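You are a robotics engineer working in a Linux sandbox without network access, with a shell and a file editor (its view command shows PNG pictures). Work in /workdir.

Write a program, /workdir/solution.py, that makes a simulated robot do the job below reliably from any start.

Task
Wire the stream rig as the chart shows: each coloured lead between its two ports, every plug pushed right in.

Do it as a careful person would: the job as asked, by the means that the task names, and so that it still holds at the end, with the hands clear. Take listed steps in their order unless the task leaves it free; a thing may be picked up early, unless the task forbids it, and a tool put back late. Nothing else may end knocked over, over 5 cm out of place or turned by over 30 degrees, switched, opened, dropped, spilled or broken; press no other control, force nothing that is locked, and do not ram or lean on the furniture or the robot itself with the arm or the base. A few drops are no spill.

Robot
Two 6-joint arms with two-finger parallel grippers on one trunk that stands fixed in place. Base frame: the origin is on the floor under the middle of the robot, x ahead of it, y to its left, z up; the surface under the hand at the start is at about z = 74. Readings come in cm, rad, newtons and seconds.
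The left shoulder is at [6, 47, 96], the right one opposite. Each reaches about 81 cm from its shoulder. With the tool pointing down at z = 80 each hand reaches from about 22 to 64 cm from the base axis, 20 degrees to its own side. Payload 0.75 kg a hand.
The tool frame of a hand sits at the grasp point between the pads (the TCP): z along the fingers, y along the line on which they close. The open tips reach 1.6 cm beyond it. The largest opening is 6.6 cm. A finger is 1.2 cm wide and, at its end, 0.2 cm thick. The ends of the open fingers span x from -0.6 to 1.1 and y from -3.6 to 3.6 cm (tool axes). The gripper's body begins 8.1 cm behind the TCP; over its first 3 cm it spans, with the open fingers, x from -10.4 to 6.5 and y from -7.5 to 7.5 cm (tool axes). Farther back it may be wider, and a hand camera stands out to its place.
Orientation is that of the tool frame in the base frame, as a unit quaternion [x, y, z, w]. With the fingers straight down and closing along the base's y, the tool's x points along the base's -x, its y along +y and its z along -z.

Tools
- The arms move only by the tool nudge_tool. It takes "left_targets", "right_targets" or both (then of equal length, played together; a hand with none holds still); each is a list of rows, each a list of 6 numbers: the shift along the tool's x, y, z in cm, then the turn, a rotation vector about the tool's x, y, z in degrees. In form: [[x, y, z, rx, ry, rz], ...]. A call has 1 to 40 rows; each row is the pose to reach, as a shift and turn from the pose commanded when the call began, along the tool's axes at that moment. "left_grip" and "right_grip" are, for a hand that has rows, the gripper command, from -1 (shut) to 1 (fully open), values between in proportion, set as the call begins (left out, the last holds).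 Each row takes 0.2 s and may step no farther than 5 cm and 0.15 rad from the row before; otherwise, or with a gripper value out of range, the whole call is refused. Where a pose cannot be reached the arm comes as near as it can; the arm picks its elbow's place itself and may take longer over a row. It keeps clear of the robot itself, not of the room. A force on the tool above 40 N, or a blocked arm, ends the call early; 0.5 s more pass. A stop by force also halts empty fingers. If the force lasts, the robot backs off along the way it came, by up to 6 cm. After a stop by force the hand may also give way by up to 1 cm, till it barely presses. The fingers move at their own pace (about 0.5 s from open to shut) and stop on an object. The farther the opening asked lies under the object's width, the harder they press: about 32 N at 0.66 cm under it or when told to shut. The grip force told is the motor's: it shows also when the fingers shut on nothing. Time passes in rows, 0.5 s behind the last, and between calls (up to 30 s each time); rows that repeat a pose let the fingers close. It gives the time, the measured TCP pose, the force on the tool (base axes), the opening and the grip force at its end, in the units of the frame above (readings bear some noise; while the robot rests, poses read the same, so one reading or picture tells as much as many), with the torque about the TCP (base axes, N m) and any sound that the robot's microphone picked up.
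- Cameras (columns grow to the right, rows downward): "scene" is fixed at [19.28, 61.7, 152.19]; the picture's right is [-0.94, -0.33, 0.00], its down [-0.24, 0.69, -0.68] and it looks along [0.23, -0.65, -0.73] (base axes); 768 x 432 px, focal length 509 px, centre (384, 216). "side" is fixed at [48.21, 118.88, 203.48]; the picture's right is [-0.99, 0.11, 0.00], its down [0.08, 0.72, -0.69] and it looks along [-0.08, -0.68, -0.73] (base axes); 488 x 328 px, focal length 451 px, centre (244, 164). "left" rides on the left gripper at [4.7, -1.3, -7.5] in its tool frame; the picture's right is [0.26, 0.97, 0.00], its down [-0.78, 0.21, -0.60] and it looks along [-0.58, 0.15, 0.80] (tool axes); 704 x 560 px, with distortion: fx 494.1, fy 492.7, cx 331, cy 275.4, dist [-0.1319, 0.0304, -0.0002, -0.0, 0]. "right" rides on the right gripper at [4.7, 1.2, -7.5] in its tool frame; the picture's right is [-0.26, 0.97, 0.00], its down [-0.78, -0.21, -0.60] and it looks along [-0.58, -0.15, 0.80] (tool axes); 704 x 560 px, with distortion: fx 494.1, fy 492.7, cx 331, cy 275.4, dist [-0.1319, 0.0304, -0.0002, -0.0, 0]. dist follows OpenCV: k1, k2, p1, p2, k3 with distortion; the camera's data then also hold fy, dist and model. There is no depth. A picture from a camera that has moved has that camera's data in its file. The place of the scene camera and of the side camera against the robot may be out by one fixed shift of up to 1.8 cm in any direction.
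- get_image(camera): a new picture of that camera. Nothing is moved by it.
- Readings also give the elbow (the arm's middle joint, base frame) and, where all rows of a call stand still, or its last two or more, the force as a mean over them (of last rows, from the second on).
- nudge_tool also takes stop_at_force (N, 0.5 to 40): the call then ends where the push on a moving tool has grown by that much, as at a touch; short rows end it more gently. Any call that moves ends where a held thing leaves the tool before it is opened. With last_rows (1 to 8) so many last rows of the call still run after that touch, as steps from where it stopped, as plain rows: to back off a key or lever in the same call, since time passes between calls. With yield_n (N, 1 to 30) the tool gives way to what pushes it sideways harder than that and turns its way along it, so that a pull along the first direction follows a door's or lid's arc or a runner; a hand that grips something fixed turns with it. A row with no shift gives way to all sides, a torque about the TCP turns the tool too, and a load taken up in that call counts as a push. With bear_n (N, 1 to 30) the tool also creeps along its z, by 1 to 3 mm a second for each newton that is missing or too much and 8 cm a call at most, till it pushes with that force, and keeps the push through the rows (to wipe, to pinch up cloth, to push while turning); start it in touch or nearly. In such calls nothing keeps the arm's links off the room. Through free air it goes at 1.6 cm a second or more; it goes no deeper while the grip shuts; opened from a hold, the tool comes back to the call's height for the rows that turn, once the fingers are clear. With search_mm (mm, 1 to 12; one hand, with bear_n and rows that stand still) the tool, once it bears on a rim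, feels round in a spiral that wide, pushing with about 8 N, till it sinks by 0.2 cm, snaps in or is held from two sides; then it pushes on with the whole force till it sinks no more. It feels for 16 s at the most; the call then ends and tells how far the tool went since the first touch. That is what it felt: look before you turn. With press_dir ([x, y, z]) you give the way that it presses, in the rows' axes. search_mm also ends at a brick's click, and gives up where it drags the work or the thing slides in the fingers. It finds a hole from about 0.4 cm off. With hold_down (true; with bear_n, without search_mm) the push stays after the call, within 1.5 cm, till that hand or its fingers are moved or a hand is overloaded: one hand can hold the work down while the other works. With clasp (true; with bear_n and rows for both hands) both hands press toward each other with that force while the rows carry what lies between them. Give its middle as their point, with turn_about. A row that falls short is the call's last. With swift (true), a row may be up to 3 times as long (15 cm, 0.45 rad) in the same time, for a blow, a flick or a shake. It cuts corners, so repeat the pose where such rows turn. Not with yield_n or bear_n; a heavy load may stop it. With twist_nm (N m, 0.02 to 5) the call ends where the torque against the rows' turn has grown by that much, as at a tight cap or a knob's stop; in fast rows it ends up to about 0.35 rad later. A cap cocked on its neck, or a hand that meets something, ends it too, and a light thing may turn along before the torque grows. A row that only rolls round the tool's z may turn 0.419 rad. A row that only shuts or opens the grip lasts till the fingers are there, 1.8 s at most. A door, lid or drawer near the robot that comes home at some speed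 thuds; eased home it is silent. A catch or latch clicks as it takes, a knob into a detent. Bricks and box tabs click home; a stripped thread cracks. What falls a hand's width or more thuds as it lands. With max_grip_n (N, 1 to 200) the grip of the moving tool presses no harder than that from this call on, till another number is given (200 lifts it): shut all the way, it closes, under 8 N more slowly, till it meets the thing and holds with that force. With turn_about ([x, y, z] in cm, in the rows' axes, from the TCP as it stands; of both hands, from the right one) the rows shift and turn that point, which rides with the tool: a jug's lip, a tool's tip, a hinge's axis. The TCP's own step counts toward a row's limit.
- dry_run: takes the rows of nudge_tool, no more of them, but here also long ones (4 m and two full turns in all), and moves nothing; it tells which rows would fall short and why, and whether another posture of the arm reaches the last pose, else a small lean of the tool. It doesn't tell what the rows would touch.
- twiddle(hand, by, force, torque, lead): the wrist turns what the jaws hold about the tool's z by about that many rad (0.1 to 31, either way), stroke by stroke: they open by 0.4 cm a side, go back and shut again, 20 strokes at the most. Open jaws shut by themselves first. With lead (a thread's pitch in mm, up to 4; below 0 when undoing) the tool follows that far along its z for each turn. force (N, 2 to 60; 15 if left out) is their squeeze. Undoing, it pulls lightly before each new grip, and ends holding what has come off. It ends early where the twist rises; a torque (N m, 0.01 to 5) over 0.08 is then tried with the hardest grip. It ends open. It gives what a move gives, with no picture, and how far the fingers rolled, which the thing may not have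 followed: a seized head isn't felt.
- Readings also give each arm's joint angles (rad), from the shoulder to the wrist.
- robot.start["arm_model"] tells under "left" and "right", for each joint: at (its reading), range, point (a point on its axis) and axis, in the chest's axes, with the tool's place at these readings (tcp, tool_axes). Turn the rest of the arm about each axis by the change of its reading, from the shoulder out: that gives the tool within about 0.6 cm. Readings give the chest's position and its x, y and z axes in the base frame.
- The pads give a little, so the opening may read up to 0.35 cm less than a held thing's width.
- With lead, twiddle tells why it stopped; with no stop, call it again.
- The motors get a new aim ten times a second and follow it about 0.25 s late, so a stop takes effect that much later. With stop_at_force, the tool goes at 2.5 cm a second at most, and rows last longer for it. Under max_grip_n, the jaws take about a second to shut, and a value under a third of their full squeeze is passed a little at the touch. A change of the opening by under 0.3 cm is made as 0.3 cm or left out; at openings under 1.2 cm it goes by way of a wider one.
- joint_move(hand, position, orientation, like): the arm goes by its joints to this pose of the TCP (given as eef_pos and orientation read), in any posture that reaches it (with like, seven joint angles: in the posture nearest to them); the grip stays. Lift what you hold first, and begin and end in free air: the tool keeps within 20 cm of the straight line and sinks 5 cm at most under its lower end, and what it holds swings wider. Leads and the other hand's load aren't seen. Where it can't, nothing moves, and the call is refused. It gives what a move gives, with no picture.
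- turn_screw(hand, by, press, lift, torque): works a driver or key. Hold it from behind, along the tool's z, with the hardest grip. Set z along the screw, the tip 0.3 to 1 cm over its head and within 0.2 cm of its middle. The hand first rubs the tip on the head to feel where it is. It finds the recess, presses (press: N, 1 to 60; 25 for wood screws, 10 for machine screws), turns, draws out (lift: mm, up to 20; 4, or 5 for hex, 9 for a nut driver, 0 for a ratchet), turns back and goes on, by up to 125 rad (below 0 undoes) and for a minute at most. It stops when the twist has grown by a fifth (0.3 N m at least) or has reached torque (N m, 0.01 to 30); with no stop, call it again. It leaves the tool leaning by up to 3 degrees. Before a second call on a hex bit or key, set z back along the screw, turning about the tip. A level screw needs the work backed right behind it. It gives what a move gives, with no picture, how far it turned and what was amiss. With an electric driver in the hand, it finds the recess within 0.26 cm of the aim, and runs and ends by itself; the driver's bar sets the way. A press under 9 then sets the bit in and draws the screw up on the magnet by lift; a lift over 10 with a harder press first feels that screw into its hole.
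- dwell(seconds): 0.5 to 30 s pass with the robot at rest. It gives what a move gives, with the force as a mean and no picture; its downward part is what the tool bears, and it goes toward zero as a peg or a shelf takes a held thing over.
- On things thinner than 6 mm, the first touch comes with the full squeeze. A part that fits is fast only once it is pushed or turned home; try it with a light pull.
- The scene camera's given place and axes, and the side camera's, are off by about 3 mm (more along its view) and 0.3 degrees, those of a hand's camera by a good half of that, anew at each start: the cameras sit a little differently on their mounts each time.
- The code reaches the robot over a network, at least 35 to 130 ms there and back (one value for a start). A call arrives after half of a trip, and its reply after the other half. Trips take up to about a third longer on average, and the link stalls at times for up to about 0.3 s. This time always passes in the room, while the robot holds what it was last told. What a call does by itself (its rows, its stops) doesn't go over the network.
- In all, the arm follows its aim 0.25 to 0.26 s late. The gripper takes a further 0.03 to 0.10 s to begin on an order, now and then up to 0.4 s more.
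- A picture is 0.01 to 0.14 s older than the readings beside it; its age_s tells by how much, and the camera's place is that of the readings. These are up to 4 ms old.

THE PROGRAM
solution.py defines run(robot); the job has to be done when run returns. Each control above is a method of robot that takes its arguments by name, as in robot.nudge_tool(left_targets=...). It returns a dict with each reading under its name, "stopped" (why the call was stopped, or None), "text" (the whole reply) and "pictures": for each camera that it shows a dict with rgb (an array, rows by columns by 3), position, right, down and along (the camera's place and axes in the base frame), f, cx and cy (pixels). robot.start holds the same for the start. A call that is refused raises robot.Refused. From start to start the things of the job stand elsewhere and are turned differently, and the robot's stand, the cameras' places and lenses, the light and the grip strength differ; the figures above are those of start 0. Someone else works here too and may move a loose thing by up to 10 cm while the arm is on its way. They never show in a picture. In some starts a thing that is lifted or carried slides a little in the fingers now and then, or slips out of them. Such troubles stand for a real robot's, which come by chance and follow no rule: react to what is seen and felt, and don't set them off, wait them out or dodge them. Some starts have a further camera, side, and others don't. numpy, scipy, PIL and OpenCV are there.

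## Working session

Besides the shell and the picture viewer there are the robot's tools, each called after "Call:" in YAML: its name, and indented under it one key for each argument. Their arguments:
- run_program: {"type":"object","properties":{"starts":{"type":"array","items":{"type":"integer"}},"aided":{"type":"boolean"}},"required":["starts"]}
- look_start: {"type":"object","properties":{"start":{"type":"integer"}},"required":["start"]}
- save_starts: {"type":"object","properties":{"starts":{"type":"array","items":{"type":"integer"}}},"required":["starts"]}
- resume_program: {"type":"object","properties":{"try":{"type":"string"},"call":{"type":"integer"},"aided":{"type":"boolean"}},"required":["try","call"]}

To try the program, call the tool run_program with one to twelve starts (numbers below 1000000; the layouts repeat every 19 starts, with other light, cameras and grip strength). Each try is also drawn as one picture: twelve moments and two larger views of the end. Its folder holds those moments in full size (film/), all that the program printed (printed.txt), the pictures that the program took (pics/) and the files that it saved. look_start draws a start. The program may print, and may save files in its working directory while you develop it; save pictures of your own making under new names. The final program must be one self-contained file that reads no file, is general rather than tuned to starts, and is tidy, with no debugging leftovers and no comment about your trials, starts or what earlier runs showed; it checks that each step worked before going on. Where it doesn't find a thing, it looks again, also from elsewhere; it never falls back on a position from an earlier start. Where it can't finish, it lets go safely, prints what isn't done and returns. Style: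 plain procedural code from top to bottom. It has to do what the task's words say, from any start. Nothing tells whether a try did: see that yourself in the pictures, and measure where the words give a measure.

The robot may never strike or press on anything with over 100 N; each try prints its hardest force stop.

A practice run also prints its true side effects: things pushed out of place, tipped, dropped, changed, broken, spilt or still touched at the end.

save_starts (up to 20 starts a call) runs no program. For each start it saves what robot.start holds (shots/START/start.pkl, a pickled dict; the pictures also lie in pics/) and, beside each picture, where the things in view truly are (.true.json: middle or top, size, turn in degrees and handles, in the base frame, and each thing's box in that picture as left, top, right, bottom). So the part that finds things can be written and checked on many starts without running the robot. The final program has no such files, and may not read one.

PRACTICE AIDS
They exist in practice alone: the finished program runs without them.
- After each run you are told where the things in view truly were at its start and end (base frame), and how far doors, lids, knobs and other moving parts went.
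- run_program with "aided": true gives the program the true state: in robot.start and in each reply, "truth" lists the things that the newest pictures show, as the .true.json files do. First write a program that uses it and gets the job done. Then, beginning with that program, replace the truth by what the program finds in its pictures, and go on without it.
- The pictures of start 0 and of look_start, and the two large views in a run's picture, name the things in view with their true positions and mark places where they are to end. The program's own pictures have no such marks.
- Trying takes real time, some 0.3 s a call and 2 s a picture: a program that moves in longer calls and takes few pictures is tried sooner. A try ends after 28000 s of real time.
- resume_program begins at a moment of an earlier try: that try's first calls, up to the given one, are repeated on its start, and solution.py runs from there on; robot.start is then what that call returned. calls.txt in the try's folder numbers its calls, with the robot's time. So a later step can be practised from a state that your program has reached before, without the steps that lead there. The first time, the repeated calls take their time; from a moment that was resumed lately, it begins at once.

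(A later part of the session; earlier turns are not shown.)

```bash
cd /workdir; cat src/2_arm.py
```

```text
HANDS = ("left", "right")
SIDE = {"left": 1, "right": -1}
TRAVEL_Z = 9.5
HAND_BODY = np.array([[-10.6, 2.5, -8.1], [-10.6, 2.5, -14], [-3.5, 7.5, -8.1], [3.5, 7.5, -8.1], [6.5, 3, -8.1], [5, 3, -6.8]])
PRIOR = np.r_[8, 10, 0.05, 0.05, np.tile([0.03, 0.015, 0.015, 0.06, 0.05, 0.06] + [0.2] * 3 + [0.004] * 3, 2)]
JITTER = np.diag([0.04] * 3 + [0.0012] * 3) ** 2
PLAY = np.array([3.2, 12.5, 6.5, 2, 2.5, 2.5]) / 1000
STIFFNESS = np.array([80, 350, 300, 50, 120, 50]) * 100
RIG_GUESS = np.array([52.0, 0, TABLE_Z])


class Amiss(Exception):
    """A step did not work."""


def part(hand):
    return slice(4, 16) if hand == "left" else slice(16, 28)


def rig_pose(job):
    return frame(turn([0, 0, job.errors[3]]), RIG_GUESS + job.errors[:3])


def angles_of(job, hand):
    angles = np.array(job.reading[f"{hand}_joint angles"])[JOINTS]
    finer = solve(job.arms[hand], read_pose(job, hand), angles)
    return angles if finer is None or abs(finer - angles).max() > 0.1 else finer


def read_pose(job, hand):
    return frame(Rotation.from_quat(job.reading[f"{hand}_orientation"]).as_matrix(), job.reading[f"{hand}_eef_pos"])


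def tool_pose(job, hand):
    """Where the hand truly is, in the rig's frame."""
    return inverse(rig_pose(job)) @ forward(job.arms[hand], angles_of(job, hand) + job.errors[part(hand)][:6])[0]


def mount(job, hand):
    slip = job.errors[part(hand)][6:]
    return MOUNT[hand] @ frame(turn(slip[3:]), slip[:3])


def expected_camera(job, hand, angles, carried):
    """The camera's pose in the rig's frame and its slopes against the errors; carried is its read pose on the tool."""
    to_rig, own = inverse(rig_pose(job)), job.errors[part(hand)]
    tool, points, motion = forward(job.arms[hand], angles + own[:6])
    camera = to_rig @ tool @ carried @ frame(turn(own[9:]), own[6:9])
    axes, slopes = to_rig[:3, :3] @ motion[3:], np.zeros((6, 28))
    slopes[:3, :3], slopes[:, 3] = -to_rig[:3, :3], [camera[1, 3], -camera[0, 3], 0, 0, 0, -1]
    swing = np.cross(axes.T, camera[:3, 3] - apply(to_rig, points)).T
    slopes[:, part(hand)] = np.c_[np.vstack([swing, axes]), np.kron(np.eye(2), camera[:3, :3])]
    return camera, slopes


def calibrate(job, rounds):
    for _ in range(rounds):
        stiffness, pull = np.diag(PRIOR ** -2.0), -job.errors / PRIOR ** 2
        for hand, angles, carried, camera, weight in job.sightings:
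            expected, slopes = expected_camera(job, hand, angles, carried)
            miss = step_between(expected, camera)
            weight = weight / (1 + miss @ weight @ miss / 60) if len(job.sightings) > 8 else weight
            stiffness, pull = stiffness + slopes.T @ weight @ slopes, pull + slopes.T @ weight @ miss
        job.doubt = np.linalg.inv(stiffness)
        job.errors = job.errors + job.doubt @ pull


def study(job, hand, picture):
    """Finds where a hand's picture was taken from, and learns the arm's errors from it."""
    view, angles = develop(picture, hand, job.reading[f"{hand}_width"]), angles_of(job, hand)
    carried = inverse(forward(job.arms[hand], angles)[0]) @ view["read"]
    guess, slopes = expected_camera(job, hand, angles, carried)
    spread = slopes @ job.doubt @ slopes.T + JITTER
    vague = np.sqrt(np.trace(spread[:3, :3])) / 20 + np.sqrt(np.trace(spread[3:, 3:]))
    if vague < 0.02:
        camera, evidence, misses = locate(view, guess, 4 * spread, reaches=(10, 4))
    else:
        twists = (0, -0.06, 0.06, -0.12, 0.12) if vague > 0.06 else (0,)
        reach = int(np.clip(vague * 900, 40, 240)) // 5 * 5
        rough = max((rough_camera(view, guess @ frame(turn([0, 0, twist])), reach) for twist in twists), key=lambda found: found[1])
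        camera, evidence, misses = locate(view, guess, 4 * spread, rough[0], (20, 10, 4))
    view["marks"] = int((misses < 1).sum())
    view["sure"] = view["marks"] >= (3 if vague < 0.02 else 15) and view["marks"] > 0.6 * len(misses)
    view["camera"] = camera if view["sure"] else guess
    view["guess"] = guess
    if view["sure"]:
        job.sightings.append((hand, angles, carried, camera, evidence @ np.linalg.inv(np.eye(6) + JITTER @ evidence)))
        calibrate(job, 4 if vague > 0.02 else 1)
    return view


def look(job, hand):
    return study(job, hand, job.robot.get_image(camera=hand)["pictures"][hand])


def solve(arm, goal, angles):
    """The joint angles that bring the tool to the goal (base frame), or None."""
    for _ in range(40):
        pose, _, motion = forward(arm, angles)
        miss = step_between(pose, goal)
        if np.abs(miss * [1, 1, 1, 20, 20, 20]).max() < 0.003:
            return angles
        change = np.linalg.solve(motion, miss)
        angles = np.clip(angles + change * min(1, 0.4 / np.abs(change).max()), *arm["range"].T)
    return None


def posture(job, hand, goal, seed=None):
    """The true joint angles at which the hand is at the goal (rig frame) and how far the arm is stretched; None out of reach."""
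    arm, goal = job.arms[hand], rig_pose(job) @ goal
    wrist = apply(goal, [0, 0, -20]) - arm["points"][1]
    stretch = np.linalg.norm(wrist)
    if stretch > 60.3:
        return None, stretch
    if seed is None:
        swing = np.arctan2(abs(wrist[1]), wrist[0])
        seed = np.array([swing, 0.3, 1.8, 0, 1.0, swing])
        pose, _, motion = forward(arm, seed)
        seed[5] += motion[3:, 5] @ step_between(pose, goal)[3:]
    return solve(arm, goal, seed), stretch


def hand_points(opening):
    shares = np.linspace(0, 1, 9)[:, None]
    finger = np.vstack([FINGER[a] + shares * (FINGER[b] - FINGER[a]) for a, b in ((1, 0), (1, 5), (2, 4))]) + [0, opening / 2, 0]
    half = np.vstack([finger, HAND_BODY])
    return np.vstack([half, half * [1, -1, 1]])


def clearance(goal, opening):
    """The least gap between the hand and the rig, the wall or (the fingers apart) the table."""
    points = apply(goal, hand_points(opening))
    to_boxes = np.max([-points[:, 0], points[:, 2] - TOP_Z, abs(points[:, 1]) - RIG_WIDTH / 2 - 2], 0)
    return min(to_boxes.min(), WALL_X - 0.5 - points[:, 0].max(), apply(goal, HAND_BODY)[:, 2].min() - 0.8)


def strain(job, hand, goal, opening, margin=0.25):
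    """A cost for holding this pose: infinite if it can't be held, high near the arm's limits."""
    if clearance(goal, opening) < margin:
        return np.inf
    angles, stretch = posture(job, hand, goal)
    if angles is None or stretch > 59.9 or angles[4] < 0.22 or abs(angles[3]) > 2.2 or abs(angles[5]) > 2.85:
        return np.inf
    return max(0, stretch - 56) ** 2 / 4 + 12 * max(0, 0.55 - angles[4])


def nudge(job, hand, rows, opening=None, **options):
    if opening is not None:
        options[f"{hand}_grip"] = float(np.clip(opening / 3.3 - 1, -1, 1))
    job.reading = job.robot.nudge_tool(**{f"{hand}_targets": rows}, **options)
    if job.reading["stopped"]:
        job.lag[hand] = np.zeros(6)
    return job.reading["stopped"]


def grip(job, hand, opening):
    nudge(job, hand, [[0.0] * 6], opening)
    return job.reading[f"{hand}_width"]


def drive(job, hand, aim, pace, opening=None):
    """Moves the joints' command to these angles, along a straight line of the tool."""
    arm = job.arms[hand]
    move = inverse(forward(arm, angles_of(job, hand) + job.lag[hand])[0]) @ forward(arm, aim)[0]
    shift, spin = move[:3, 3], Rotation.from_matrix(move[:3, :3]).as_rotvec()
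    count = int(min(40, max(1, np.ceil(np.linalg.norm(shift) / pace), np.ceil(np.linalg.norm(spin) / 0.12))))
    return nudge(job, hand, [(np.r_[shift, np.degrees(spin)] * k / count).tolist() for k in range(1, count + 1)], opening)


def angles_for(job, hand, goal):
    """The joint readings at which the hand is at the goal, on the way from where it is."""
    offsets, start = job.errors[part(hand)][:6], tool_pose(job, hand)
    angles, way = angles_of(job, hand) + offsets, step_between(start, goal)
    for share in np.linspace(0, 1, 2 + int(np.abs(way / [12, 12, 12, 0.4, 0.4, 0.4]).max()))[1:]:
        angles, _ = posture(job, hand, shifted(start, share * way), angles)
        if angles is None:
            raise Amiss(f"the {hand} hand can't reach {goal[:3, 3].round(1)}")
    return angles - offsets


def go(job, hand, goal, pace=3.0, opening=None):
    """One straight move to the goal, with each joint aimed beyond it by the lag that its friction causes."""
    angles = angles_for(job, hand, goal)
    change = angles - angles_of(job, hand)
    lag = np.where(abs(change) > 0.2 * PLAY, np.sign(change) * PLAY, np.clip(job.lag[hand], -PLAY, PLAY))
    stop = drive(job, hand, angles + lag, pace, opening)
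    if stop:
        raise Amiss(stop)
    job.lag[hand] = lag


def press(job, hand, goal, point, force, lag):
    """Aims the soft joints so that, with the hand at the goal, this point of the tool pushes straight at the rig."""
    angles = angles_for(job, hand, goal)
    tool, _, motion = forward(job.arms[hand], angles)
    push = rig_pose(job)[:3, 0] * force
    aim = angles + lag + motion.T @ np.r_[push, np.cross(tool[:3, :3] @ point, push)] / STIFFNESS
    if not drive(job, hand, aim, 0.35):
        job.lag[hand] = aim - angles_of(job, hand)


def creep(job, hand, goal, lag, senses, gain):
    """A short step in which each joint keeps its sense; gives the lag anew, as the joints that moved have shown it."""
    before = angles_of(job, hand)
    press(job, hand, goal, np.zeros(3), 0, lag)
    return lag + gain * ((angles_of(job, hand) - before) * senses > 0.0008) * (job.lag[hand] - lag)


def settle(job, hand, goal, tolerance=0.15, tries=4, pace=3.0, opening=None):
    """Moves to the goal and corrects till the hand is within the tolerance; gives the distance that is left."""
    for _ in range(tries):
        go(job, hand, goal, pace, opening)
        left, opening = np.linalg.norm(tool_pose(job, hand)[:3, 3] - goal[:3, 3]), None
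        if left < tolerance:
            break
    return left


def raised(pose, height):
    return frame(pose[:3, :3], [*pose[:2, 3], max(pose[2, 3], height)])


def travel(job, hand, goal, opening=None):
    """Takes the empty hand over the leads to the goal."""
    here = tool_pose(job, hand)
    if here[2, 3] < TRAVEL_Z - 1.5:
        go(job, hand, raised(here, TRAVEL_Z))
    if goal[2, 3] < TRAVEL_Z - 1.5:
        go(job, hand, raised(goal, TRAVEL_Z), 4.0, opening)
    go(job, hand, goal, 4.0, opening)


def park(job, hand):
    """Takes the hand up out of the other's way, to where its camera looks straight down on its half of the table."""
    side = SIDE[hand]
    goal = frame(np.diag([-side, side, -1.0]), [-11.3, 19.5 * side, 46]) @ inverse(MOUNT[hand])
    if np.linalg.norm(tool_pose(job, hand)[:3, 3] - goal[:3, 3]) > 4:
        travel(job, hand, goal, 6.6)


def take_turn(job, hand):
    park(job, HANDS[hand == "left"])
```

```bash
cd /workdir; cat src/3_plug.py; cat src/4_table.py
```

```text
HUES = {"red": 3, "orange": 25, "yellow": 48, "green": 133, "blue": 220, "purple": 271, "black": None}
PLUGS = {"LAN": dict(long=2.58, wide=1.51, tall=1.41, edge=0.2, tip=1.15),
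         "USB": dict(long=2.97, wide=1.68, tall=1.12, edge=0.17, tip=0.92),
         "VIDEO": dict(long=2.97, wide=2.08, tall=1.2, edge=0.19, tip=0.92),
         "JACK": dict(long=3.18, wide=1.5, tall=1.5, edge=0.1, tip=3.0)}
BOOT = 0.9


def ring(x, radius):
    return [(x, radius * np.cos(a), radius * np.sin(a)) for a in np.arange(32) * np.pi / 16]


def plug_parts(kind):
    """Point clouds of the body, the boot and the cable's start; the origin is the body's front and x runs along the tip."""
    size = PLUGS[kind]
    edge, back = size["edge"], -size["long"]
    ends = (-edge, back + edge)
    if kind == "JACK":
        core = np.vstack([ring(x, size["wide"] / 2 - edge) for x in ends])
    else:
        core = np.array([(x, y * (size["wide"] / 2 - edge), z * (size["tall"] / 2 - edge)) for x in ends for y in (-1, 1) for z in (-1, 1)])
    ball = np.vstack([ring(np.sin(a), np.cos(a)) for a in np.linspace(-np.pi / 2, np.pi / 2, 9) * 0.999])
    end = back - BOOT
    return (core[(core @ ball.T).argmax(0)] + edge * ball, np.vstack([ring(back, 0.41), ring(end, 0.28)]),
            np.vstack([ring(end + 0.1, 0.28), ring(end - 0.6, 0.4)]))


PARTS = {kind: plug_parts(kind) for kind in PLUGS}


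def colour_map(hsv, colour):
    """How much of each pixel a thing of this colour covers, from 0 to 1."""
    hue, saturation, value = hsv
    if colour == "black":
        amount = np.log(0.68 / np.clip(value, 0.27, 0.68)) * (saturation < 0.4)
        solid, floor = (value < 0.56) & (saturation < 0.3), 0.55
    else:
        off = abs((hue - HUES[colour] + 180) % 360 - 180) / (11 if HUES[colour] < 60 else 22)
        amount = saturation * value * np.clip(2.5 - 1.5 * off, 0, 1)
        solid, floor = (off < 1) & (saturation > 0.4) & (value > 0.2), 0.15
    near = np.ones((7, 7), np.uint8)
    return amount / np.maximum(cv2.dilate(amount, near), floor) * cv2.dilate(np.uint8(solid), near)


def tint(view, blank=None):
    """Adds a map for each lead's colour to the view, taken against a blank surface (the table, if no mask is given)."""
    if blank is None:
        x, y, _ = np.moveaxis(plane_points(view["camera"], 2, 0.0), 2, 0)
        blank = (x < -0.5) & (x > -20) & (abs(y) < 43)
    blank = blank & view["free"] & (np.ptp(view["rgb"], axis=2) < 0.3 * view["grey"])
    white = np.median(view["rgb"][blank], 0) if blank.sum() > 2000 else np.full(3, 115.0)
    hsv = cv2.split(cv2.cvtColor(np.float32(cv2.GaussianBlur(np.maximum(view["rgb"], 0), (0, 0), 0.8) / white), cv2.COLOR_RGB2HSV))
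    covers = {colour: colour_map(hsv, colour) for colour in HUES}
    return view | covers | {"leads": np.max(list(covers.values()), 0)}


def sample(picture, pixels, outside=0):
    pixels = np.float32(pixels).reshape(-1, pixels.shape[-2], 2)
    return cv2.remap(np.float32(picture), pixels, None, cv2.INTER_LINEAR, borderValue=outside)


def outline(parts, eye):
    """Points along the outline of body and boot, as an eye at this pose in the plug's frame sees it, with their normals."""
    hulls = []
    for cloud in parts:
        pixels = np.float32(project(eye, cloud))
        order = cv2.convexHull(pixels, returnPoints=False)[:, 0]
        hulls.append((cloud[np.r_[order, order[0]]], pixels[np.r_[order, order[0]]]))
    points, normals = [], []
    for (cloud, pixels), count in zip(hulls, (90, 36)):
        way = np.r_[0, np.cumsum(np.linalg.norm(np.diff(pixels, axis=0), axis=1))]
        stations = (np.arange(count) + 0.5) / count * way[-1]
        along = np.diff(pixels, axis=0)[np.searchsorted(way, stations) - 1]
        normal = along[:, ::-1] * [1, -1] / np.linalg.norm(along, axis=1)[:, None]
        spots = np.transpose([np.interp(stations, way, column) for column in cloud.T])
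        probes = project(eye, spots) + 2.5 * normal
        clear = [all(cv2.pointPolygonTest(other, tuple(probe), True) < -1 for _, other in hulls) for probe in probes]
        points.append(spots[clear])
        normals.append(normal[clear])
    return np.vstack(points), np.vstack(normals)


def find_edges(view, cover, pixels, normals, reach):
    """How far out along each normal the colour ends, how sharply, and whether the fingers leave that place in sight."""
    steps = np.arange(-reach - 3, reach + 4)
    lines = pixels[:, None] + normals[:, None] * steps[:, None]
    profile, free = sample(cover, lines), sample(view["clear"], lines) > 0.99
    windows = np.lib.stride_tricks.sliding_window_view
    drops = windows(profile, 7, 1) @ np.array([1, 1, 1, 0, -1, -1, -1]) / 3 * windows(free, 7, 1).all(2)
    best = (drops * (1 - 0.3 * abs(steps[3:-3]) / reach))[:, 1:-1].argmax(1) + 1
    a, b, c = (drops[np.arange(len(best)), best + k] for k in (-1, 0, 1))
    fine = np.clip((a - c) / np.minimum(2 * (a - 2 * b + c), -1e-6), -0.5, 0.5)
    return best - reach + fine, b, free[:, reach:reach + 7].all(1)


def fit_plug(view, colour, kind, guess, spread, reaches=(14, 8, 5, 4)):
    """Lays the plug's outline on the coloured patch; gives the pose, the share of the outline that matched and the doubt."""
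    stiffness, pose, cover = np.linalg.inv(spread), guess, view[colour]
    for reach in reaches:
        points, normals = outline(PARTS[kind], inverse(pose) @ view["camera"])
        pixels = project(view["camera"], apply(pose, points))
        offsets, sharpness, seen = find_edges(view, cover, pixels, normals, reach)
        edges = pixels + normals * offsets[:, None]
        for tolerance in (reach, reach / 2, reach / 3):
            spots = apply(pose, points)
            now = project(view["camera"], spots)
            misses = ((edges - now) * normals).sum(1)
            outward = ((project(view["camera"], spots + 1e-4 * np.eye(3)[:, None]) - now) * normals).sum(2).T / 1e-4
            slopes = np.c_[outward, np.cross(spots - pose[:3, 3], outward)]
            weights = seen * (sharpness > 0.35) / (1 + (misses / tolerance) ** 2) ** 2 / 2.0 ** 2
            pull = slopes.T @ (weights * misses) - stiffness @ step_between(guess, pose)
            pose = shifted(pose, np.linalg.solve(slopes.T @ (slopes * weights[:, None]) + stiffness, pull))
    matched = seen & (sharpness > 0.35) & (abs(misses) < 1.8)
    rim = pixels - 1.5 * normals
    seen &= matched | (sample(view["leads"], rim)[0] < sample(cover, rim)[0] + 0.5)
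    return {"colour": colour, "kind": kind, "pose": pose, "match": matched.sum() / max(seen.sum(), 1), "seen": seen.mean()}


def lying(kind, x, y, yaw, on_edge=False):
    return frame(turn([0, 0, yaw]) @ turn([on_edge * np.pi / 2, 0, 0]), [x, y, PLUGS[kind]["wide" if on_edge else "tall"] / 2])


def along(plug, distance):
    return apply(plug["pose"], [distance, 0, 0])


def middle(plug):
    return along(plug, -PLUGS[plug["kind"]]["long"] / 2)


def tail(plug):
    return along(plug, -PLUGS[plug["kind"]]["long"] - BOOT)


def fit_lying(view, colour, kind, x, y, yaw, on_edge=False):
    """Fits a plug that lies about this middle; its worth also counts a cable behind it and none before it."""
    half, axes = PLUGS[kind]["long"] / 2, np.kron(np.eye(2), turn([0, 0, yaw]))
    guess = lying(kind, x + half * np.cos(yaw), y + half * np.sin(yaw), yaw, on_edge)
    near = np.linalg.norm(guess[:3, 3] - view["camera"][:3, 3]) < 30
    fit = fit_plug(view, colour, kind, guess, axes @ np.diag([1.0, 1.0, 0.1, 0.05, 0.05, 0.3]) ** 2 @ axes.T, (14, 8, 5, 4) if near else (7, 4, 4))
    spots = [along(fit, distance) for distance in np.r_[1.2, 1.4, 1.6, -2 * half - np.array([0.6, 1.0, 1.4]), -half + np.array([-1, 0, 1])]]
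    before, behind, body = sample(view[colour], project(view["camera"], spots)).reshape(3, 3).mean(1)
    return fit | {"worth": fit["match"] * min(1, fit["seen"] / 0.7) + 0.2 * (behind - before + body - 2) - 0.08 * on_edge}


def find_plugs(view, colour, kind):
    """The patches of this colour in the view that may be plugs lying on the table."""
    size = PLUGS[kind]
    x, y = np.meshgrid(np.arange(-32, 3, 0.2), np.arange(-50, 50, 0.2), indexing="ij")
    pixels = project(view["camera"], np.dstack([x, y, np.full(x.shape, size["tall"] / 2)]))
    top = sample(np.clip(2 * view[colour] - 0.2, 0, 1) * view["clear"], pixels) * (x < 0) * (x > -29) * (abs(y) < 46)
    rows, columns = np.nonzero(cv2.blur(top, (7, 7)) > 0.5)
    if not len(rows):
        return []
    area = np.s_[max(0, rows.min() - 25):rows.max() + 25, max(0, columns.min() - 25):columns.max() + 25]
    x, y, top = x[area], y[area], top[area]
    u, v = np.meshgrid(*[np.arange(-20, 21) * 0.2] * 2, indexing="ij")
    yaws, scores = np.arange(24) * np.pi / 12, []
    for yaw in yaws:
        ahead, across = u * np.cos(yaw) + v * np.sin(yaw), abs(v * np.cos(yaw) - u * np.sin(yaw))
        beyond = np.maximum(abs(ahead) - size["long"] / 2, across - size["wide"] / 2)
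        rear = (ahead < 0) & (ahead > -size["long"] / 2 - 1.8)
        body, boot, around = beyond < 0, rear & (across < 0.3) & (beyond > 0), (beyond > 0.3) & (beyond < 1) & ~(rear & (across < 0.6))
        kernel = 0.8 * body / body.sum() + 0.2 * boot / boot.sum() - around / around.sum()
        scores.append(cv2.filter2D(top, -1, np.float32(kernel), borderType=cv2.BORDER_CONSTANT))
    best, found = np.max(scores, 0), []
    for _ in range(5):
        spot = np.unravel_index(best.argmax(), best.shape)
        if best[spot] < 0.5:
            break
        yaw, fits = yaws[np.argmax([score[spot] for score in scores])], []
        for flip, on_edge in ((0, False), (np.pi, False), (0, True), (np.pi, True))[:2 if kind == "JACK" else 4]:
            if all(fit["worth"] < 0.88 for fit in fits):
                fits.append(fit_lying(view, colour, kind, x[spot], y[spot], yaw + flip, on_edge))
        found.append(max(fits, key=lambda fit: fit["worth"]))
        best[np.hypot(x - x[spot], y - y[spot]) < 1.9] = 0
    return found


def best_plugs(fits, count):
    kept = []
    for fit in sorted(fits, key=lambda fit: -fit["worth"]):
        if fit["worth"] > 0.5 and all(np.linalg.norm((middle(fit) - middle(other))[:2]) > 1.3 for other in kept):
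            kept.append(fit)
    return kept[:count]
CELL = 0.2
TABLE = np.dstack([*np.meshgrid(np.arange(-32, 0, CELL), np.arange(-50, 50, CELL), indexing="ij"), np.full((160, 500), 0.45)])


def seat(port, out=0.0):
    return frame(position=[-out, PORTS[port]["y"], PORT_Z])


def cell_of(points):
    cells = np.int32(np.round((np.asarray(points)[..., :2] - TABLE[0, 0, :2]) / CELL))
    return tuple(np.moveaxis(np.clip(cells, 0, np.array(TABLE.shape[:2]) - 1), -1, 0))


def map_table(views, colours):
    """For each colour, how much of each cell of the table it covers; and which cells were in sight."""
    covers, seen = dict.fromkeys(colours, 0), False
    for view in views:
        pixels = project(view["camera"], TABLE)
        clear = sample(view["free"], pixels) > 0.99
        covers = {colour: np.maximum(covers[colour], sample(view[colour], pixels) * clear) for colour in colours}
        seen = seen | clear
    return covers, seen


def heading(pose):
    return np.arctan2(pose[1, 0], pose[0, 0])


def trace(toll, start, course, end):
    """The smooth line of about a lead's length from the start to the end that costs least toll, in steps of 0.5 cm."""
    bends = np.array([0, -0.07, 0.07, -0.2, 0.2, -0.42, 0.42])
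    lines, courses, costs, best = start[None, None], np.array([course]), np.zeros(1), (np.inf, None)
    for count in range(1, 72):
        parents, courses = np.repeat(np.arange(len(costs)), len(bends)), (courses[:, None] + bends).ravel()
        points = lines[parents, -1] + 0.5 * np.c_[np.cos(courses), np.sin(courses)]
        costs = (costs[:, None] + 2 * bends ** 2).ravel() + toll[cell_of(points)]
        left = np.linalg.norm(end - points, axis=1)
        veer = abs((np.arctan2(*(end - points).T[::-1]) - courses + np.pi) % (2 * np.pi) - np.pi)
        order = np.argsort(costs + np.maximum(0, left + veer * np.minimum(left / 4, 2) - (33 - count / 2)))
        keys = np.int64(np.c_[points / 0.25, courses / 0.2] + 500) @ [1, 1000, 1000000]
        keep = order[np.sort(np.unique(keys[order], return_index=True)[1])[:700]]
        lines, courses, costs = np.concatenate([lines[parents[keep]], points[keep, None]], 1), courses[keep], costs[keep]
        totals = costs + 4 * left[keep] + 0.5 * max(0, 54 - count)
        if totals.min() < best[0]:
            best = (totals.min(), lines[totals.argmin()])
    return best[1]


def follow_cable(covers, seen, plugs):
    """A lead's line from the rig's face through both plugs and back, and how surely it is uppermost at each point."""
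    own, anything = covers[plugs[0]["colour"]], np.max(list(covers.values()), 0)
    toll = np.where(seen, 0.6 * (1 - own) + 1.4 * (1 - anything), 0.4)
    cable = trace(toll, plugs[0]["root"], heading(plugs[0]["pose"]) + np.pi, plugs[1]["root"])
    cable = np.transpose([np.interp(np.arange(0, len(cable) - 1, 0.4), np.arange(len(cable)), column) for column in cable.T])
    shown = cv2.erode(np.float32(np.where(seen, own, 0.4)[cell_of(cable)]), np.ones((3, 1), np.uint8)).ravel()
    shown = np.minimum(shown, 0.4) if plugs[0]["colour"] == "black" else shown
    ends = [np.array([(1, middle(plug)[1]), middle(plug)[:2]]) for plug in plugs]
    return np.vstack([ends[0], cable, ends[1][::-1]]), np.r_[9, 1, shown, 1, 9]


def crossings(first, second):
    """For each place where two leads' lines cross: its sense, whether the first lies on top, and whether both are cables there."""
    (a, a_shown), (b, b_shown) = first, second
    a_step, b_step, between = np.diff(a, axis=0)[:, None], np.diff(b, axis=0)[None], b[None, :-1] - a[:-1, None]
    area, on_a, on_b = (u[..., 0] * v[..., 1] - u[..., 1] * v[..., 0] + 1e-12 for u, v in ((a_step, b_step), (between, b_step), (between, a_step)))
    found = []
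    for i, j in zip(*np.nonzero((abs(on_a / area - 0.5) < 0.5) & (abs(on_b / area - 0.5) < 0.5))):
        shown = [9 if 9 in pair else pair.min() for pair in (a_shown[i:i + 2], b_shown[j:j + 2])]
        found.append((np.sign(area[i, j] * (shown[1] - shown[0] + 1e-9)), shown[0] > shown[1], max(shown) < 9, a[i] + on_a[i, j] / area[i, j] * a_step[i, 0]))
    return found


def finger_zone(plug, reach):
    """Points beside the middle of a plug's body where the fingertips go, by side, distance from the body and place along it."""
    size = PLUGS[plug["kind"]]
    side, out, ahead = np.meshgrid([1, -1], size["wide"] / 2 + reach, np.linspace(-0.9, 0.5, 5) - size["long"] / 2, indexing="ij")
    level = frame(turn([0, 0, heading(plug["pose"])]), [*plug["pose"][:2, 3], 0.45])
    return apply(level, np.stack([ahead, side * out, 0 * out], -1))


def describe_table(views, plugs):
    """How the leads lie: the colour maps, each pair's twist about each other, which lies under which, and what crowds each plug."""
    colours = [plug["colour"] for plug in plugs[::2]]
    covers, seen = map_table(views, HUES)
    lines = [follow_cable(covers, seen, plugs[k:k + 2]) for k in range(0, len(plugs), 2)]
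    twists, under = np.zeros((len(lines),) * 2, np.int8), np.zeros((len(lines),) * 2, bool)
    for a, b in zip(*np.triu_indices(len(lines), 1)):
        for sense, on_top, real, _ in crossings(lines[a], lines[b]):
            twists[[a, b], [b, a]] += int(sense)
            under[(b, a) if on_top else (a, b)] |= real
    crowded = np.zeros((len(plugs),) * 2)
    for k, plug in enumerate(plugs):
        zone = np.vstack([finger_zone(plug, np.array([0.1, 0.4, 0.7])).reshape(-1, 3), middle(plug)])
        for lead, (line, _) in enumerate(lines):
            gaps = np.linalg.norm(line[1:-1, None] - zone[:, :2], axis=2).min(1)
            gaps[[0, -1]] -= 0.7
            if lead != k // 2:
                crowded[k, 2 * lead + (gaps.argmin() > len(gaps) / 2)] = np.clip(1.5 - 2 * gaps.min(), 0, 1)
    return SimpleNamespace(plugs=plugs, covers=covers, lines=dict(zip(colours, lines)), twists=twists, under=under, crowded=crowded)
```

```bash
cd /workdir; cat src/1_core.py
```

```text
from collections import Counter
from types import SimpleNamespace

import cv2
import numpy as np
from PIL import Image, ImageDraw, ImageFont
from scipy.spatial.transform import Rotation

TABLE_Z, PORT_Z, TOP_Z, DEPTH, WALL_X = 74.0, 4.05, 7.05, 10.6, 11.0
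PITCH, BOX_GAP, RIG_WIDTH = 4.4, 1.0, 75.4
BOXES = [("CONSOLE", 8.05, 9.4, (170, 170, 160), ("LAN", "VIDEO")),
         ("CAPTURE", 8.04, 9.4, (76, 78, 80), ("VIDEO", "USB")),
         ("ROUTER", 8.09, 9.4, (40, 62, 88), ("LAN 1", "LAN 2")),
         ("MINI PC", 9.01, 13.8, (42, 42, 42), ("LAN", "USB 1", "USB 2")),
         ("INTERFACE", 11.66, 13.8, (52, 78, 64), ("USB", "MIC", "PHONES")),
         ("PREAMP", 5.85, 6.8, (165, 148, 105), ("OUT",)),
         ("PHONES AMP", 5.78, 6.8, (78, 48, 34), ("IN",))]
LABEL_WIDTH = {"LAN": 2.84, "USB": 2.84, "MIC": 2.48, "OUT": 2.81, "IN": 1.4}
LETTERS = {"A": (1.05, -.024, 1.0), "B": (1.05, -.009, .895), "C": (1.05, -.009, .954), "D": (1.05, .002, .886),
           "E": (.969, .004, .815), "F": (.888, .03, .773), "H": (1.05, -.03, .872), "I": (.404, -.015, .211),
           "L": (.888, .008, .746), "M": (1.211, -.016, 1.018), "N": (1.05, -.017, .872), "O": (1.131, -.026, 1.018),
           "P": (.969, .004, .846), "R": (1.05, .01, .898), "S": (.969, -.029, .893), "T": (.888, -.005, .869),
           "U": (1.05, -.019, .879), "V": (.969, -.009, .91), "1": (.808, -.114, .474), "2": (.808, -.046, .711),
           " ": (.404, 0, 0)}
HOLES = {"LAN": (1.29, 0.91), "VIDEO": (1.52, 0.56), "USB": (1.33, 0.56), "JACK": (0.73, 0.73)}
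TEXELS = 40
LENS = np.array([[494.0, 0, 380], [0, 494, 310], [0, 0, 1]])
SIZE = (800, 620)
PIXEL_RAYS = np.dstack([*np.meshgrid((np.arange(SIZE[0]) - 380) / 494, (np.arange(SIZE[1]) - 310) / 494),
                        np.ones(SIZE[::-1])]).astype(np.float32)
FINGER = np.array([[-2.94, .73, -6], [-.26, 0, 1.52], [.76, 0, 1.52], [.71, .19, 1.63], [2.04, 3, -5], [-2.94, 5, -6]])
KNUCKLE = np.array([[2.07, 0, -5], [2.07, 6, -5], [-2.94, 6, -6], [-2.94, .73, -6]])


def turn(vector):
    return Rotation.from_rotvec(vector).as_matrix()


def frame(rotation=np.eye(3), position=(0, 0, 0)):
    pose = np.eye(4)
    pose[:3, :3], pose[:3, 3] = rotation, position
    return pose


def apply(pose, points):
    return np.asarray(points) @ pose[:3, :3].T + pose[:3, 3]


def inverse(pose):
    return frame(pose[:3, :3].T, -pose[:3, :3].T @ pose[:3, 3])


def shifted(pose, step):
    return frame(turn(step[3:]) @ pose[:3, :3], pose[:3, 3] + step[:3])


def step_between(start, goal):
    return np.r_[goal[:3, 3] - start[:3, 3], Rotation.from_matrix(goal[:3, :3] @ start[:3, :3].T).as_rotvec()]


def project(camera, points):
    local = (np.asarray(points) - camera[:3, 3]) @ camera[:3, :3]
    return local[..., :2] / np.maximum(local[..., 2:], 0.05) * LENS[0, 0] + LENS[:2, 2]


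MOUNT = {"left": frame(Rotation.from_euler("ZYX", [75.12, 0, -36.62], degrees=True).as_matrix(), [4.71, -1.25, -7.57]),
         "right": frame(Rotation.from_euler("ZYX", [104.85, 0, -36.62], degrees=True).as_matrix(), [4.71, 1.26, -7.46])}


def stamp(sheet, shape, y, height, width, tall, colour):
    """Paints a 0..1 shape, stretched to width x tall cm, on a sheet about the point (y, height)."""
    scale = np.array([width / shape.shape[1], tall / shape.shape[0]]) * TEXELS
    centre = np.array([40 - y, height]) * TEXELS
    corner = np.floor(centre - scale * shape.shape[::-1] / 2).astype(int) - 2
    size = np.ceil(scale * shape.shape[::-1]).astype(int) + 5
    soft = cv2.GaussianBlur(np.pad(shape, 20), (0, 0), 0.4 / scale[0], sigmaY=0.4 / scale[1])
    offset = centre - corner - scale * (np.array(soft.shape[::-1]) - 1) / 2
    alpha = cv2.warpAffine(soft, np.c_[np.diag(scale), offset], tuple(size))[..., None]
    area = sheet[corner[1]:corner[1] + size[1], corner[0]:corner[0] + size[0]]
    area += alpha * (np.float32(colour) - area)


def write(sheet, word, y, height, width, colour):
    cap = width / sum(LETTERS[letter][0] for letter in word)
    edge, middles = y + width / 2, []
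    for letter in word:
        advance, offset, ink = LETTERS[letter]
        if ink:
            canvas = Image.new("L", (300, 300))
            ImageDraw.Draw(canvas).text((20, 20), letter, fill=255, font=ImageFont.load_default(200), stroke_width=6)
            middles.append(edge - (advance / 2 + offset) * cap)
            stamp(sheet, np.float32(canvas.crop(canvas.getbbox())) / 255, middles[-1], height, ink * cap, 1.03 * cap, colour)
        edge -= advance * cap
    return middles


def draw_rig():
    front = np.full((12 * TEXELS, 80 * TEXELS, 3), 28, np.float32)
    top = front.copy()
    slab = np.ones((200, 800), np.float32)
    disc = cv2.circle(np.zeros((201, 201), np.float32), (100, 100), 100, 1, -1)
    ports, marks, edge = [], [], RIG_WIDTH / 2
    stamp(front, slab, 0, 1.25, 79.0, 1.0, (50, 32, 22))
    for name, name_width, width, colour, labels in BOXES:
        y = edge - width / 2
        edge -= width + BOX_GAP
        ink = (25, 25, 22) if sum(colour) > 400 else (175, 175, 165)
        stamp(front, slab, y, 4.85, width, 6.2, colour)
        stamp(top, slab, y, 0.2 + DEPTH / 2, width, DEPTH + 0.2, colour)
        for k in range(5):
            stamp(top, slab, y, 0.3 + 7.01 + 0.648 * k, 0.73 * width, 0.24, (22, 22, 20))
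        marks += [(8.3, y + side * 0.365 * width, TOP_Z, 1.0, 1.8) for side in (-1, 1)]
        marks += [(4.54, m, TOP_Z, 0.9, 1.0) for m in mirrored(top, name, y, 4.54, name_width, ink)]
        for k, label in enumerate(labels):
            at = y - (k - (len(labels) - 1) / 2) * PITCH
            kind = label.split()[0] if label.split()[0] in HOLES else "JACK"
            ports.append({"name": f"{name} {label}", "kind": kind, "y": at})
            (wide, tall), shape = HOLES[kind], disc if kind == "JACK" else slab
            stamp(front, shape, at, 0.3 + PORT_Z, wide + 0.14, tall + 0.14, (125, 125, 120))
            stamp(front, shape, at, 0.3 + PORT_Z, wide, tall, (28, 28, 28))
            marks.append((0, at, PORT_Z, wide / 2 + 0.25, tall / 2 + 0.25))
            size = LABEL_WIDTH.get(label, 3.69)
            marks += [(0, m, PORT_Z + 2.067, 0.6, 0.68) for m in mirrored(front, label, at, PORT_Z + 2.067, size, ink)]
            marks += [(1.155, m, TOP_Z, 0.6, 0.7) for m in mirrored(top, label, at, 1.155, size, ink)]
    return front, top, ports, np.array(marks)


def mirrored(sheet, word, y, height, width, colour):
    return write(sheet[::-1], word, y, (len(sheet) - 1) / TEXELS - 0.3 - height, width, colour)


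FRONT, TOP, PORTS, MARKS = draw_rig()


def plane_points(camera, axis, level, rays=PIXEL_RAYS):
    """Where the pixels' rays meet the plane on which a coordinate has the given level."""
    rays = rays @ np.float32(camera[:3, :3].T)
    reach = np.float32(level - camera[axis, 3]) / (rays[..., axis] + np.float32(1e-9))
    return np.float32(camera[:3, 3]) + rays * np.where(reach > 0, np.minimum(reach, 1e3), 1e3)[..., None]


def render_rig(camera, rays=PIXEL_RAYS, blur=1.0):
    picture, seen = np.zeros(rays.shape, np.float32), np.zeros(rays.shape[:2], bool)
    distance = np.hypot(camera[0, 3], camera[2, 3] - TOP_Z) * 1.15
    for sheet, axis, level, span in ((TOP, 2, TOP_Z, DEPTH), (FRONT, 0, 0, TOP_Z)):
        facing = (camera[axis, 3] - level) * (1 if axis else -1) / distance
        if facing < 0.05:
            continue
        points = plane_points(camera, axis, level, rays)
        along, across = points[..., 2 - axis], points[..., 1]
        inside = (along > 0) & (along < span) & (abs(across) < RIG_WIDTH / 2)
        sigma = 0.7 * blur * TEXELS * distance / LENS[0, 0]
        soft = cv2.GaussianBlur(sheet, (0, 0), sigma, sigmaY=sigma / max(facing, 0.25))
        picture[inside] = cv2.remap(soft, (40 - across) * TEXELS, (along + 0.3) * TEXELS, cv2.INTER_LINEAR)[inside]
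        seen |= inside
    return picture, seen


def finger_mask(hand, opening, margin):
    mask = np.zeros(SIZE[::-1], np.uint8)
    for side in (-1, 1):
        for part in (FINGER, KNUCKLE):
            outline = project(MOUNT[hand], (part + [0, opening / 2, 0]) * [1, side, 1])
            cv2.fillPoly(mask, [cv2.convexHull(np.int32(np.round(outline)))], 1)
    return cv2.dilate(mask, cv2.getStructuringElement(cv2.MORPH_ELLIPSE, (2 * margin + 1,) * 2)) > 0


def develop(picture, hand, opening):
    lens = np.array([[picture["f"], 0, picture["cx"]], [0, picture["fy"], picture["cy"]], [0, 0, 1]])
    maps = cv2.initUndistortRectifyMap(lens, np.array(picture["dist"], float), None, LENS, SIZE, cv2.CV_32FC1)
    rgb = cv2.remap(np.float32(picture["rgb"]), *maps, cv2.INTER_CUBIC)
    inside = cv2.remap(np.ones(picture["rgb"].shape[:2], np.uint8), *maps, cv2.INTER_NEAREST)
    inside = cv2.erode(inside, np.ones((5, 5), np.uint8)) > 0
    axes = Rotation.from_matrix(np.c_[picture["right"], picture["down"], picture["along"]]).as_matrix()
    return {"rgb": rgb, "grey": cv2.GaussianBlur(rgb.mean(2), (0, 0), 0.7), "hand": hand, "opening": opening,
            "free": inside & ~finger_mask(hand, opening, 9), "clear": inside & ~finger_mask(hand, opening, 6), "read": frame(axes, picture["position"])}


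def match_marks(view, camera, reach):
    drawn, seen = render_rig(camera)
    drawn, usable = drawn.mean(2), seen & view["free"]
    points, pixels = [], []
    for x, y, z, wide, tall in MARKS:
        up = np.array([1, 0, 0] if x else [0, 0, 1])
        corners = project(camera, [np.array([x, y + a * wide, z]) + b * tall * up for a, b in ((-1, -1), (1, -1), (1, 1), (-1, 1))])
        low, high = np.int32(corners.min(0)), np.int32(corners.max(0)) + 2
        if (low < reach).any() or (high + reach > SIZE).any() or cv2.contourArea(np.float32(corners)) < 90:
            continue
        window = np.s_[low[1]:high[1], low[0]:high[0]]
        shape = cv2.fillPoly(np.zeros(usable[window].shape, np.uint8), [np.int32(np.round(corners - low))], 1)
        mask = shape * usable[window]
        if mask.sum() < 0.7 * shape.sum() or drawn[window][mask > 0].std() < 3:
            continue
        scores = cv2.matchTemplate(view["grey"][low[1] - reach:high[1] + reach, low[0] - reach:high[0] + reach],
                                   drawn[window], cv2.TM_CCOEFF_NORMED, mask=mask)
        scores = np.nan_to_num(scores, nan=0, posinf=0, neginf=0)
        row, column = np.unravel_index(scores.argmax(), scores.shape)
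        if scores[row, column] < 0.72 or not (0 < row < 2 * reach and 0 < column < 2 * reach):
            continue
        fine = [(a - c) / (2 * (a - 2 * b + c) - 1e-9) for a, b, c in
                (scores[row, column - 1:column + 2], scores[row - 1:row + 2, column])]
        points.append((x, y, z))
        pixels.append(project(camera, (x, y, z)) + [column - reach, row - reach] + fine)
    return np.reshape(points, (-1, 3)), np.reshape(pixels, (-1, 2))


def fit_camera(guess, spread, camera, points, pixels, tolerances):
    stiffness = np.linalg.inv(spread)
    for tolerance in tolerances:
        now = project(camera, points)
        slopes = np.stack([(project(shifted(camera, 1e-4 * e), points) - now).ravel() / 1e-4 for e in np.eye(6)], 1)
        misses = np.linalg.norm(pixels - now, axis=1)
        weights = np.repeat(1 / (1 + (misses / tolerance) ** 2) ** 2, 2) / 0.6 ** 2
        evidence = slopes.T @ (slopes * weights[:, None])
        pull = slopes.T @ (weights * (pixels - now).ravel()) - stiffness @ step_between(guess, camera)
        camera = shifted(camera, np.linalg.solve(evidence + stiffness, pull))
    return camera, evidence, np.linalg.norm(pixels - project(camera, points), axis=1)


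def rough_camera(view, guess, reach):
    """Turns the camera so that the drawn rig, seen coarsely, lies on the pictured one."""
    small = cv2.resize(view["rgb"], None, fx=0.2, fy=0.2, interpolation=cv2.INTER_AREA)
    free = cv2.resize(np.float32(view["free"]), None, fx=0.2, fy=0.2, interpolation=cv2.INTER_AREA) > 0.99
    pad = reach // 5
    rays = np.dstack([*np.meshgrid((np.arange(-pad, 160 + pad) * 5 + 2 - 380) / 494, (np.arange(-pad, 124 + pad) * 5 + 2 - 310) / 494)])
    rays = np.float32(np.dstack([rays, np.ones(rays.shape[:2])]))

    def features(rgb):
        log = np.log(np.maximum(rgb, 0) + 12)
        return [log.mean(2), 3 * (log[..., 0] - log[..., 2]), 5 * (log[..., 1] - log.mean(2))]

    def slide(a, b):
        return cv2.matchTemplate(np.float32(a), np.float32(b), cv2.TM_CCORR)
    drawn, seen = render_rig(guess, rays, 4)
    count = slide(seen, free) + 1e-3
    cross = first = second = 0
    for a, b in zip(features(drawn), features(small)):
        a, b = (a - a[seen].mean()) * seen, (b - b[free].mean()) * free
        sum_a, sum_b = slide(a, free), slide(seen, b)
        cross += slide(a, b) - sum_a * sum_b / count
        first += slide(a * a, free) - sum_a ** 2 / count
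        second += slide(seen, b * b) - sum_b ** 2 / count
    scores = cross / np.sqrt(np.maximum(first * second, 1)) * np.minimum(count / (0.5 * count.max()), 1)
    row, column = np.unravel_index(scores.argmax(), scores.shape)
    shift = np.array([column - pad, row - pad]) * 5.0
    middle = np.mean(np.nonzero(seen[row:row + 124, column:column + 160] & free), 1)[::-1] * 5
    ray = np.r_[(middle + shift - LENS[:2, 2]) / 494, 1]
    points = plane_points(guess, 0, 1.0, np.float32(ray[None]))
    depth = np.linalg.norm(points[0] - guess[:3, 3]) / np.linalg.norm(ray)
    return shifted(guess, np.r_[guess[:3, :3] @ np.r_[shift / 494 * depth, 0], 0, 0, 0]), scores.max()


def locate(view, guess, spread, camera=None, reaches=(14, 5)):
    camera = guess if camera is None else camera
    for reach in reaches:
        points, pixels = match_marks(view, camera, reach)
        if len(points) < 2:
            return camera, np.zeros((6, 6)), np.zeros(0)
        camera, evidence, misses = fit_camera(guess, spread, camera, points, pixels, np.geomspace(2 * reach, max(1.5, reach / 4), 8))
    return camera, evidence, misses


JOINTS = [0, 1, 3, 4, 5, 6]
DOWN = np.diag([-1.0, 1.0, -1.0])


def attitude(tilt, yaw=0.0):
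    """The hand's orientation: fingers down, then swung forward by tilt and turned about the vertical by yaw."""
    return turn([0, 0, yaw]) @ turn([0, -tilt, 0]) @ DOWN


def load_arm(start, hand):
    model, chest = start["arm_model"][hand], frame(np.transpose(start["chest axes"]), start["chest position"])
    axes = np.array(model["axis"])[JOINTS] @ chest[:3, :3].T
    return {"at": np.array(model["at"])[JOINTS], "range": np.array(model["range"])[JOINTS],
            "points": apply(chest, np.array(model["point"])[JOINTS]), "axes": axes / np.linalg.norm(axes, axis=1)[:, None],
            "tool": chest @ frame(Rotation.from_matrix(np.transpose(model["tool_axes"])).as_matrix(), model["tcp"])}


def forward(arm, angles):
    """The tool's pose at these joint angles, the joints' places, and the tool's motion for a turn of each joint."""
    pose, points, axes = np.eye(4), [], []
    for point, axis, rotation in zip(arm["points"], arm["axes"], turn(arm["axes"] * (angles - arm["at"])[:, None])):
        points.append(apply(pose, point))
        axes.append(pose[:3, :3] @ axis)
        pose = pose @ frame(rotation, point - rotation @ point)
    pose = pose @ arm["tool"]
    return pose, np.array(points), np.vstack([np.cross(axes, pose[:3, 3] - np.array(points)).T, np.transpose(axes)])
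```

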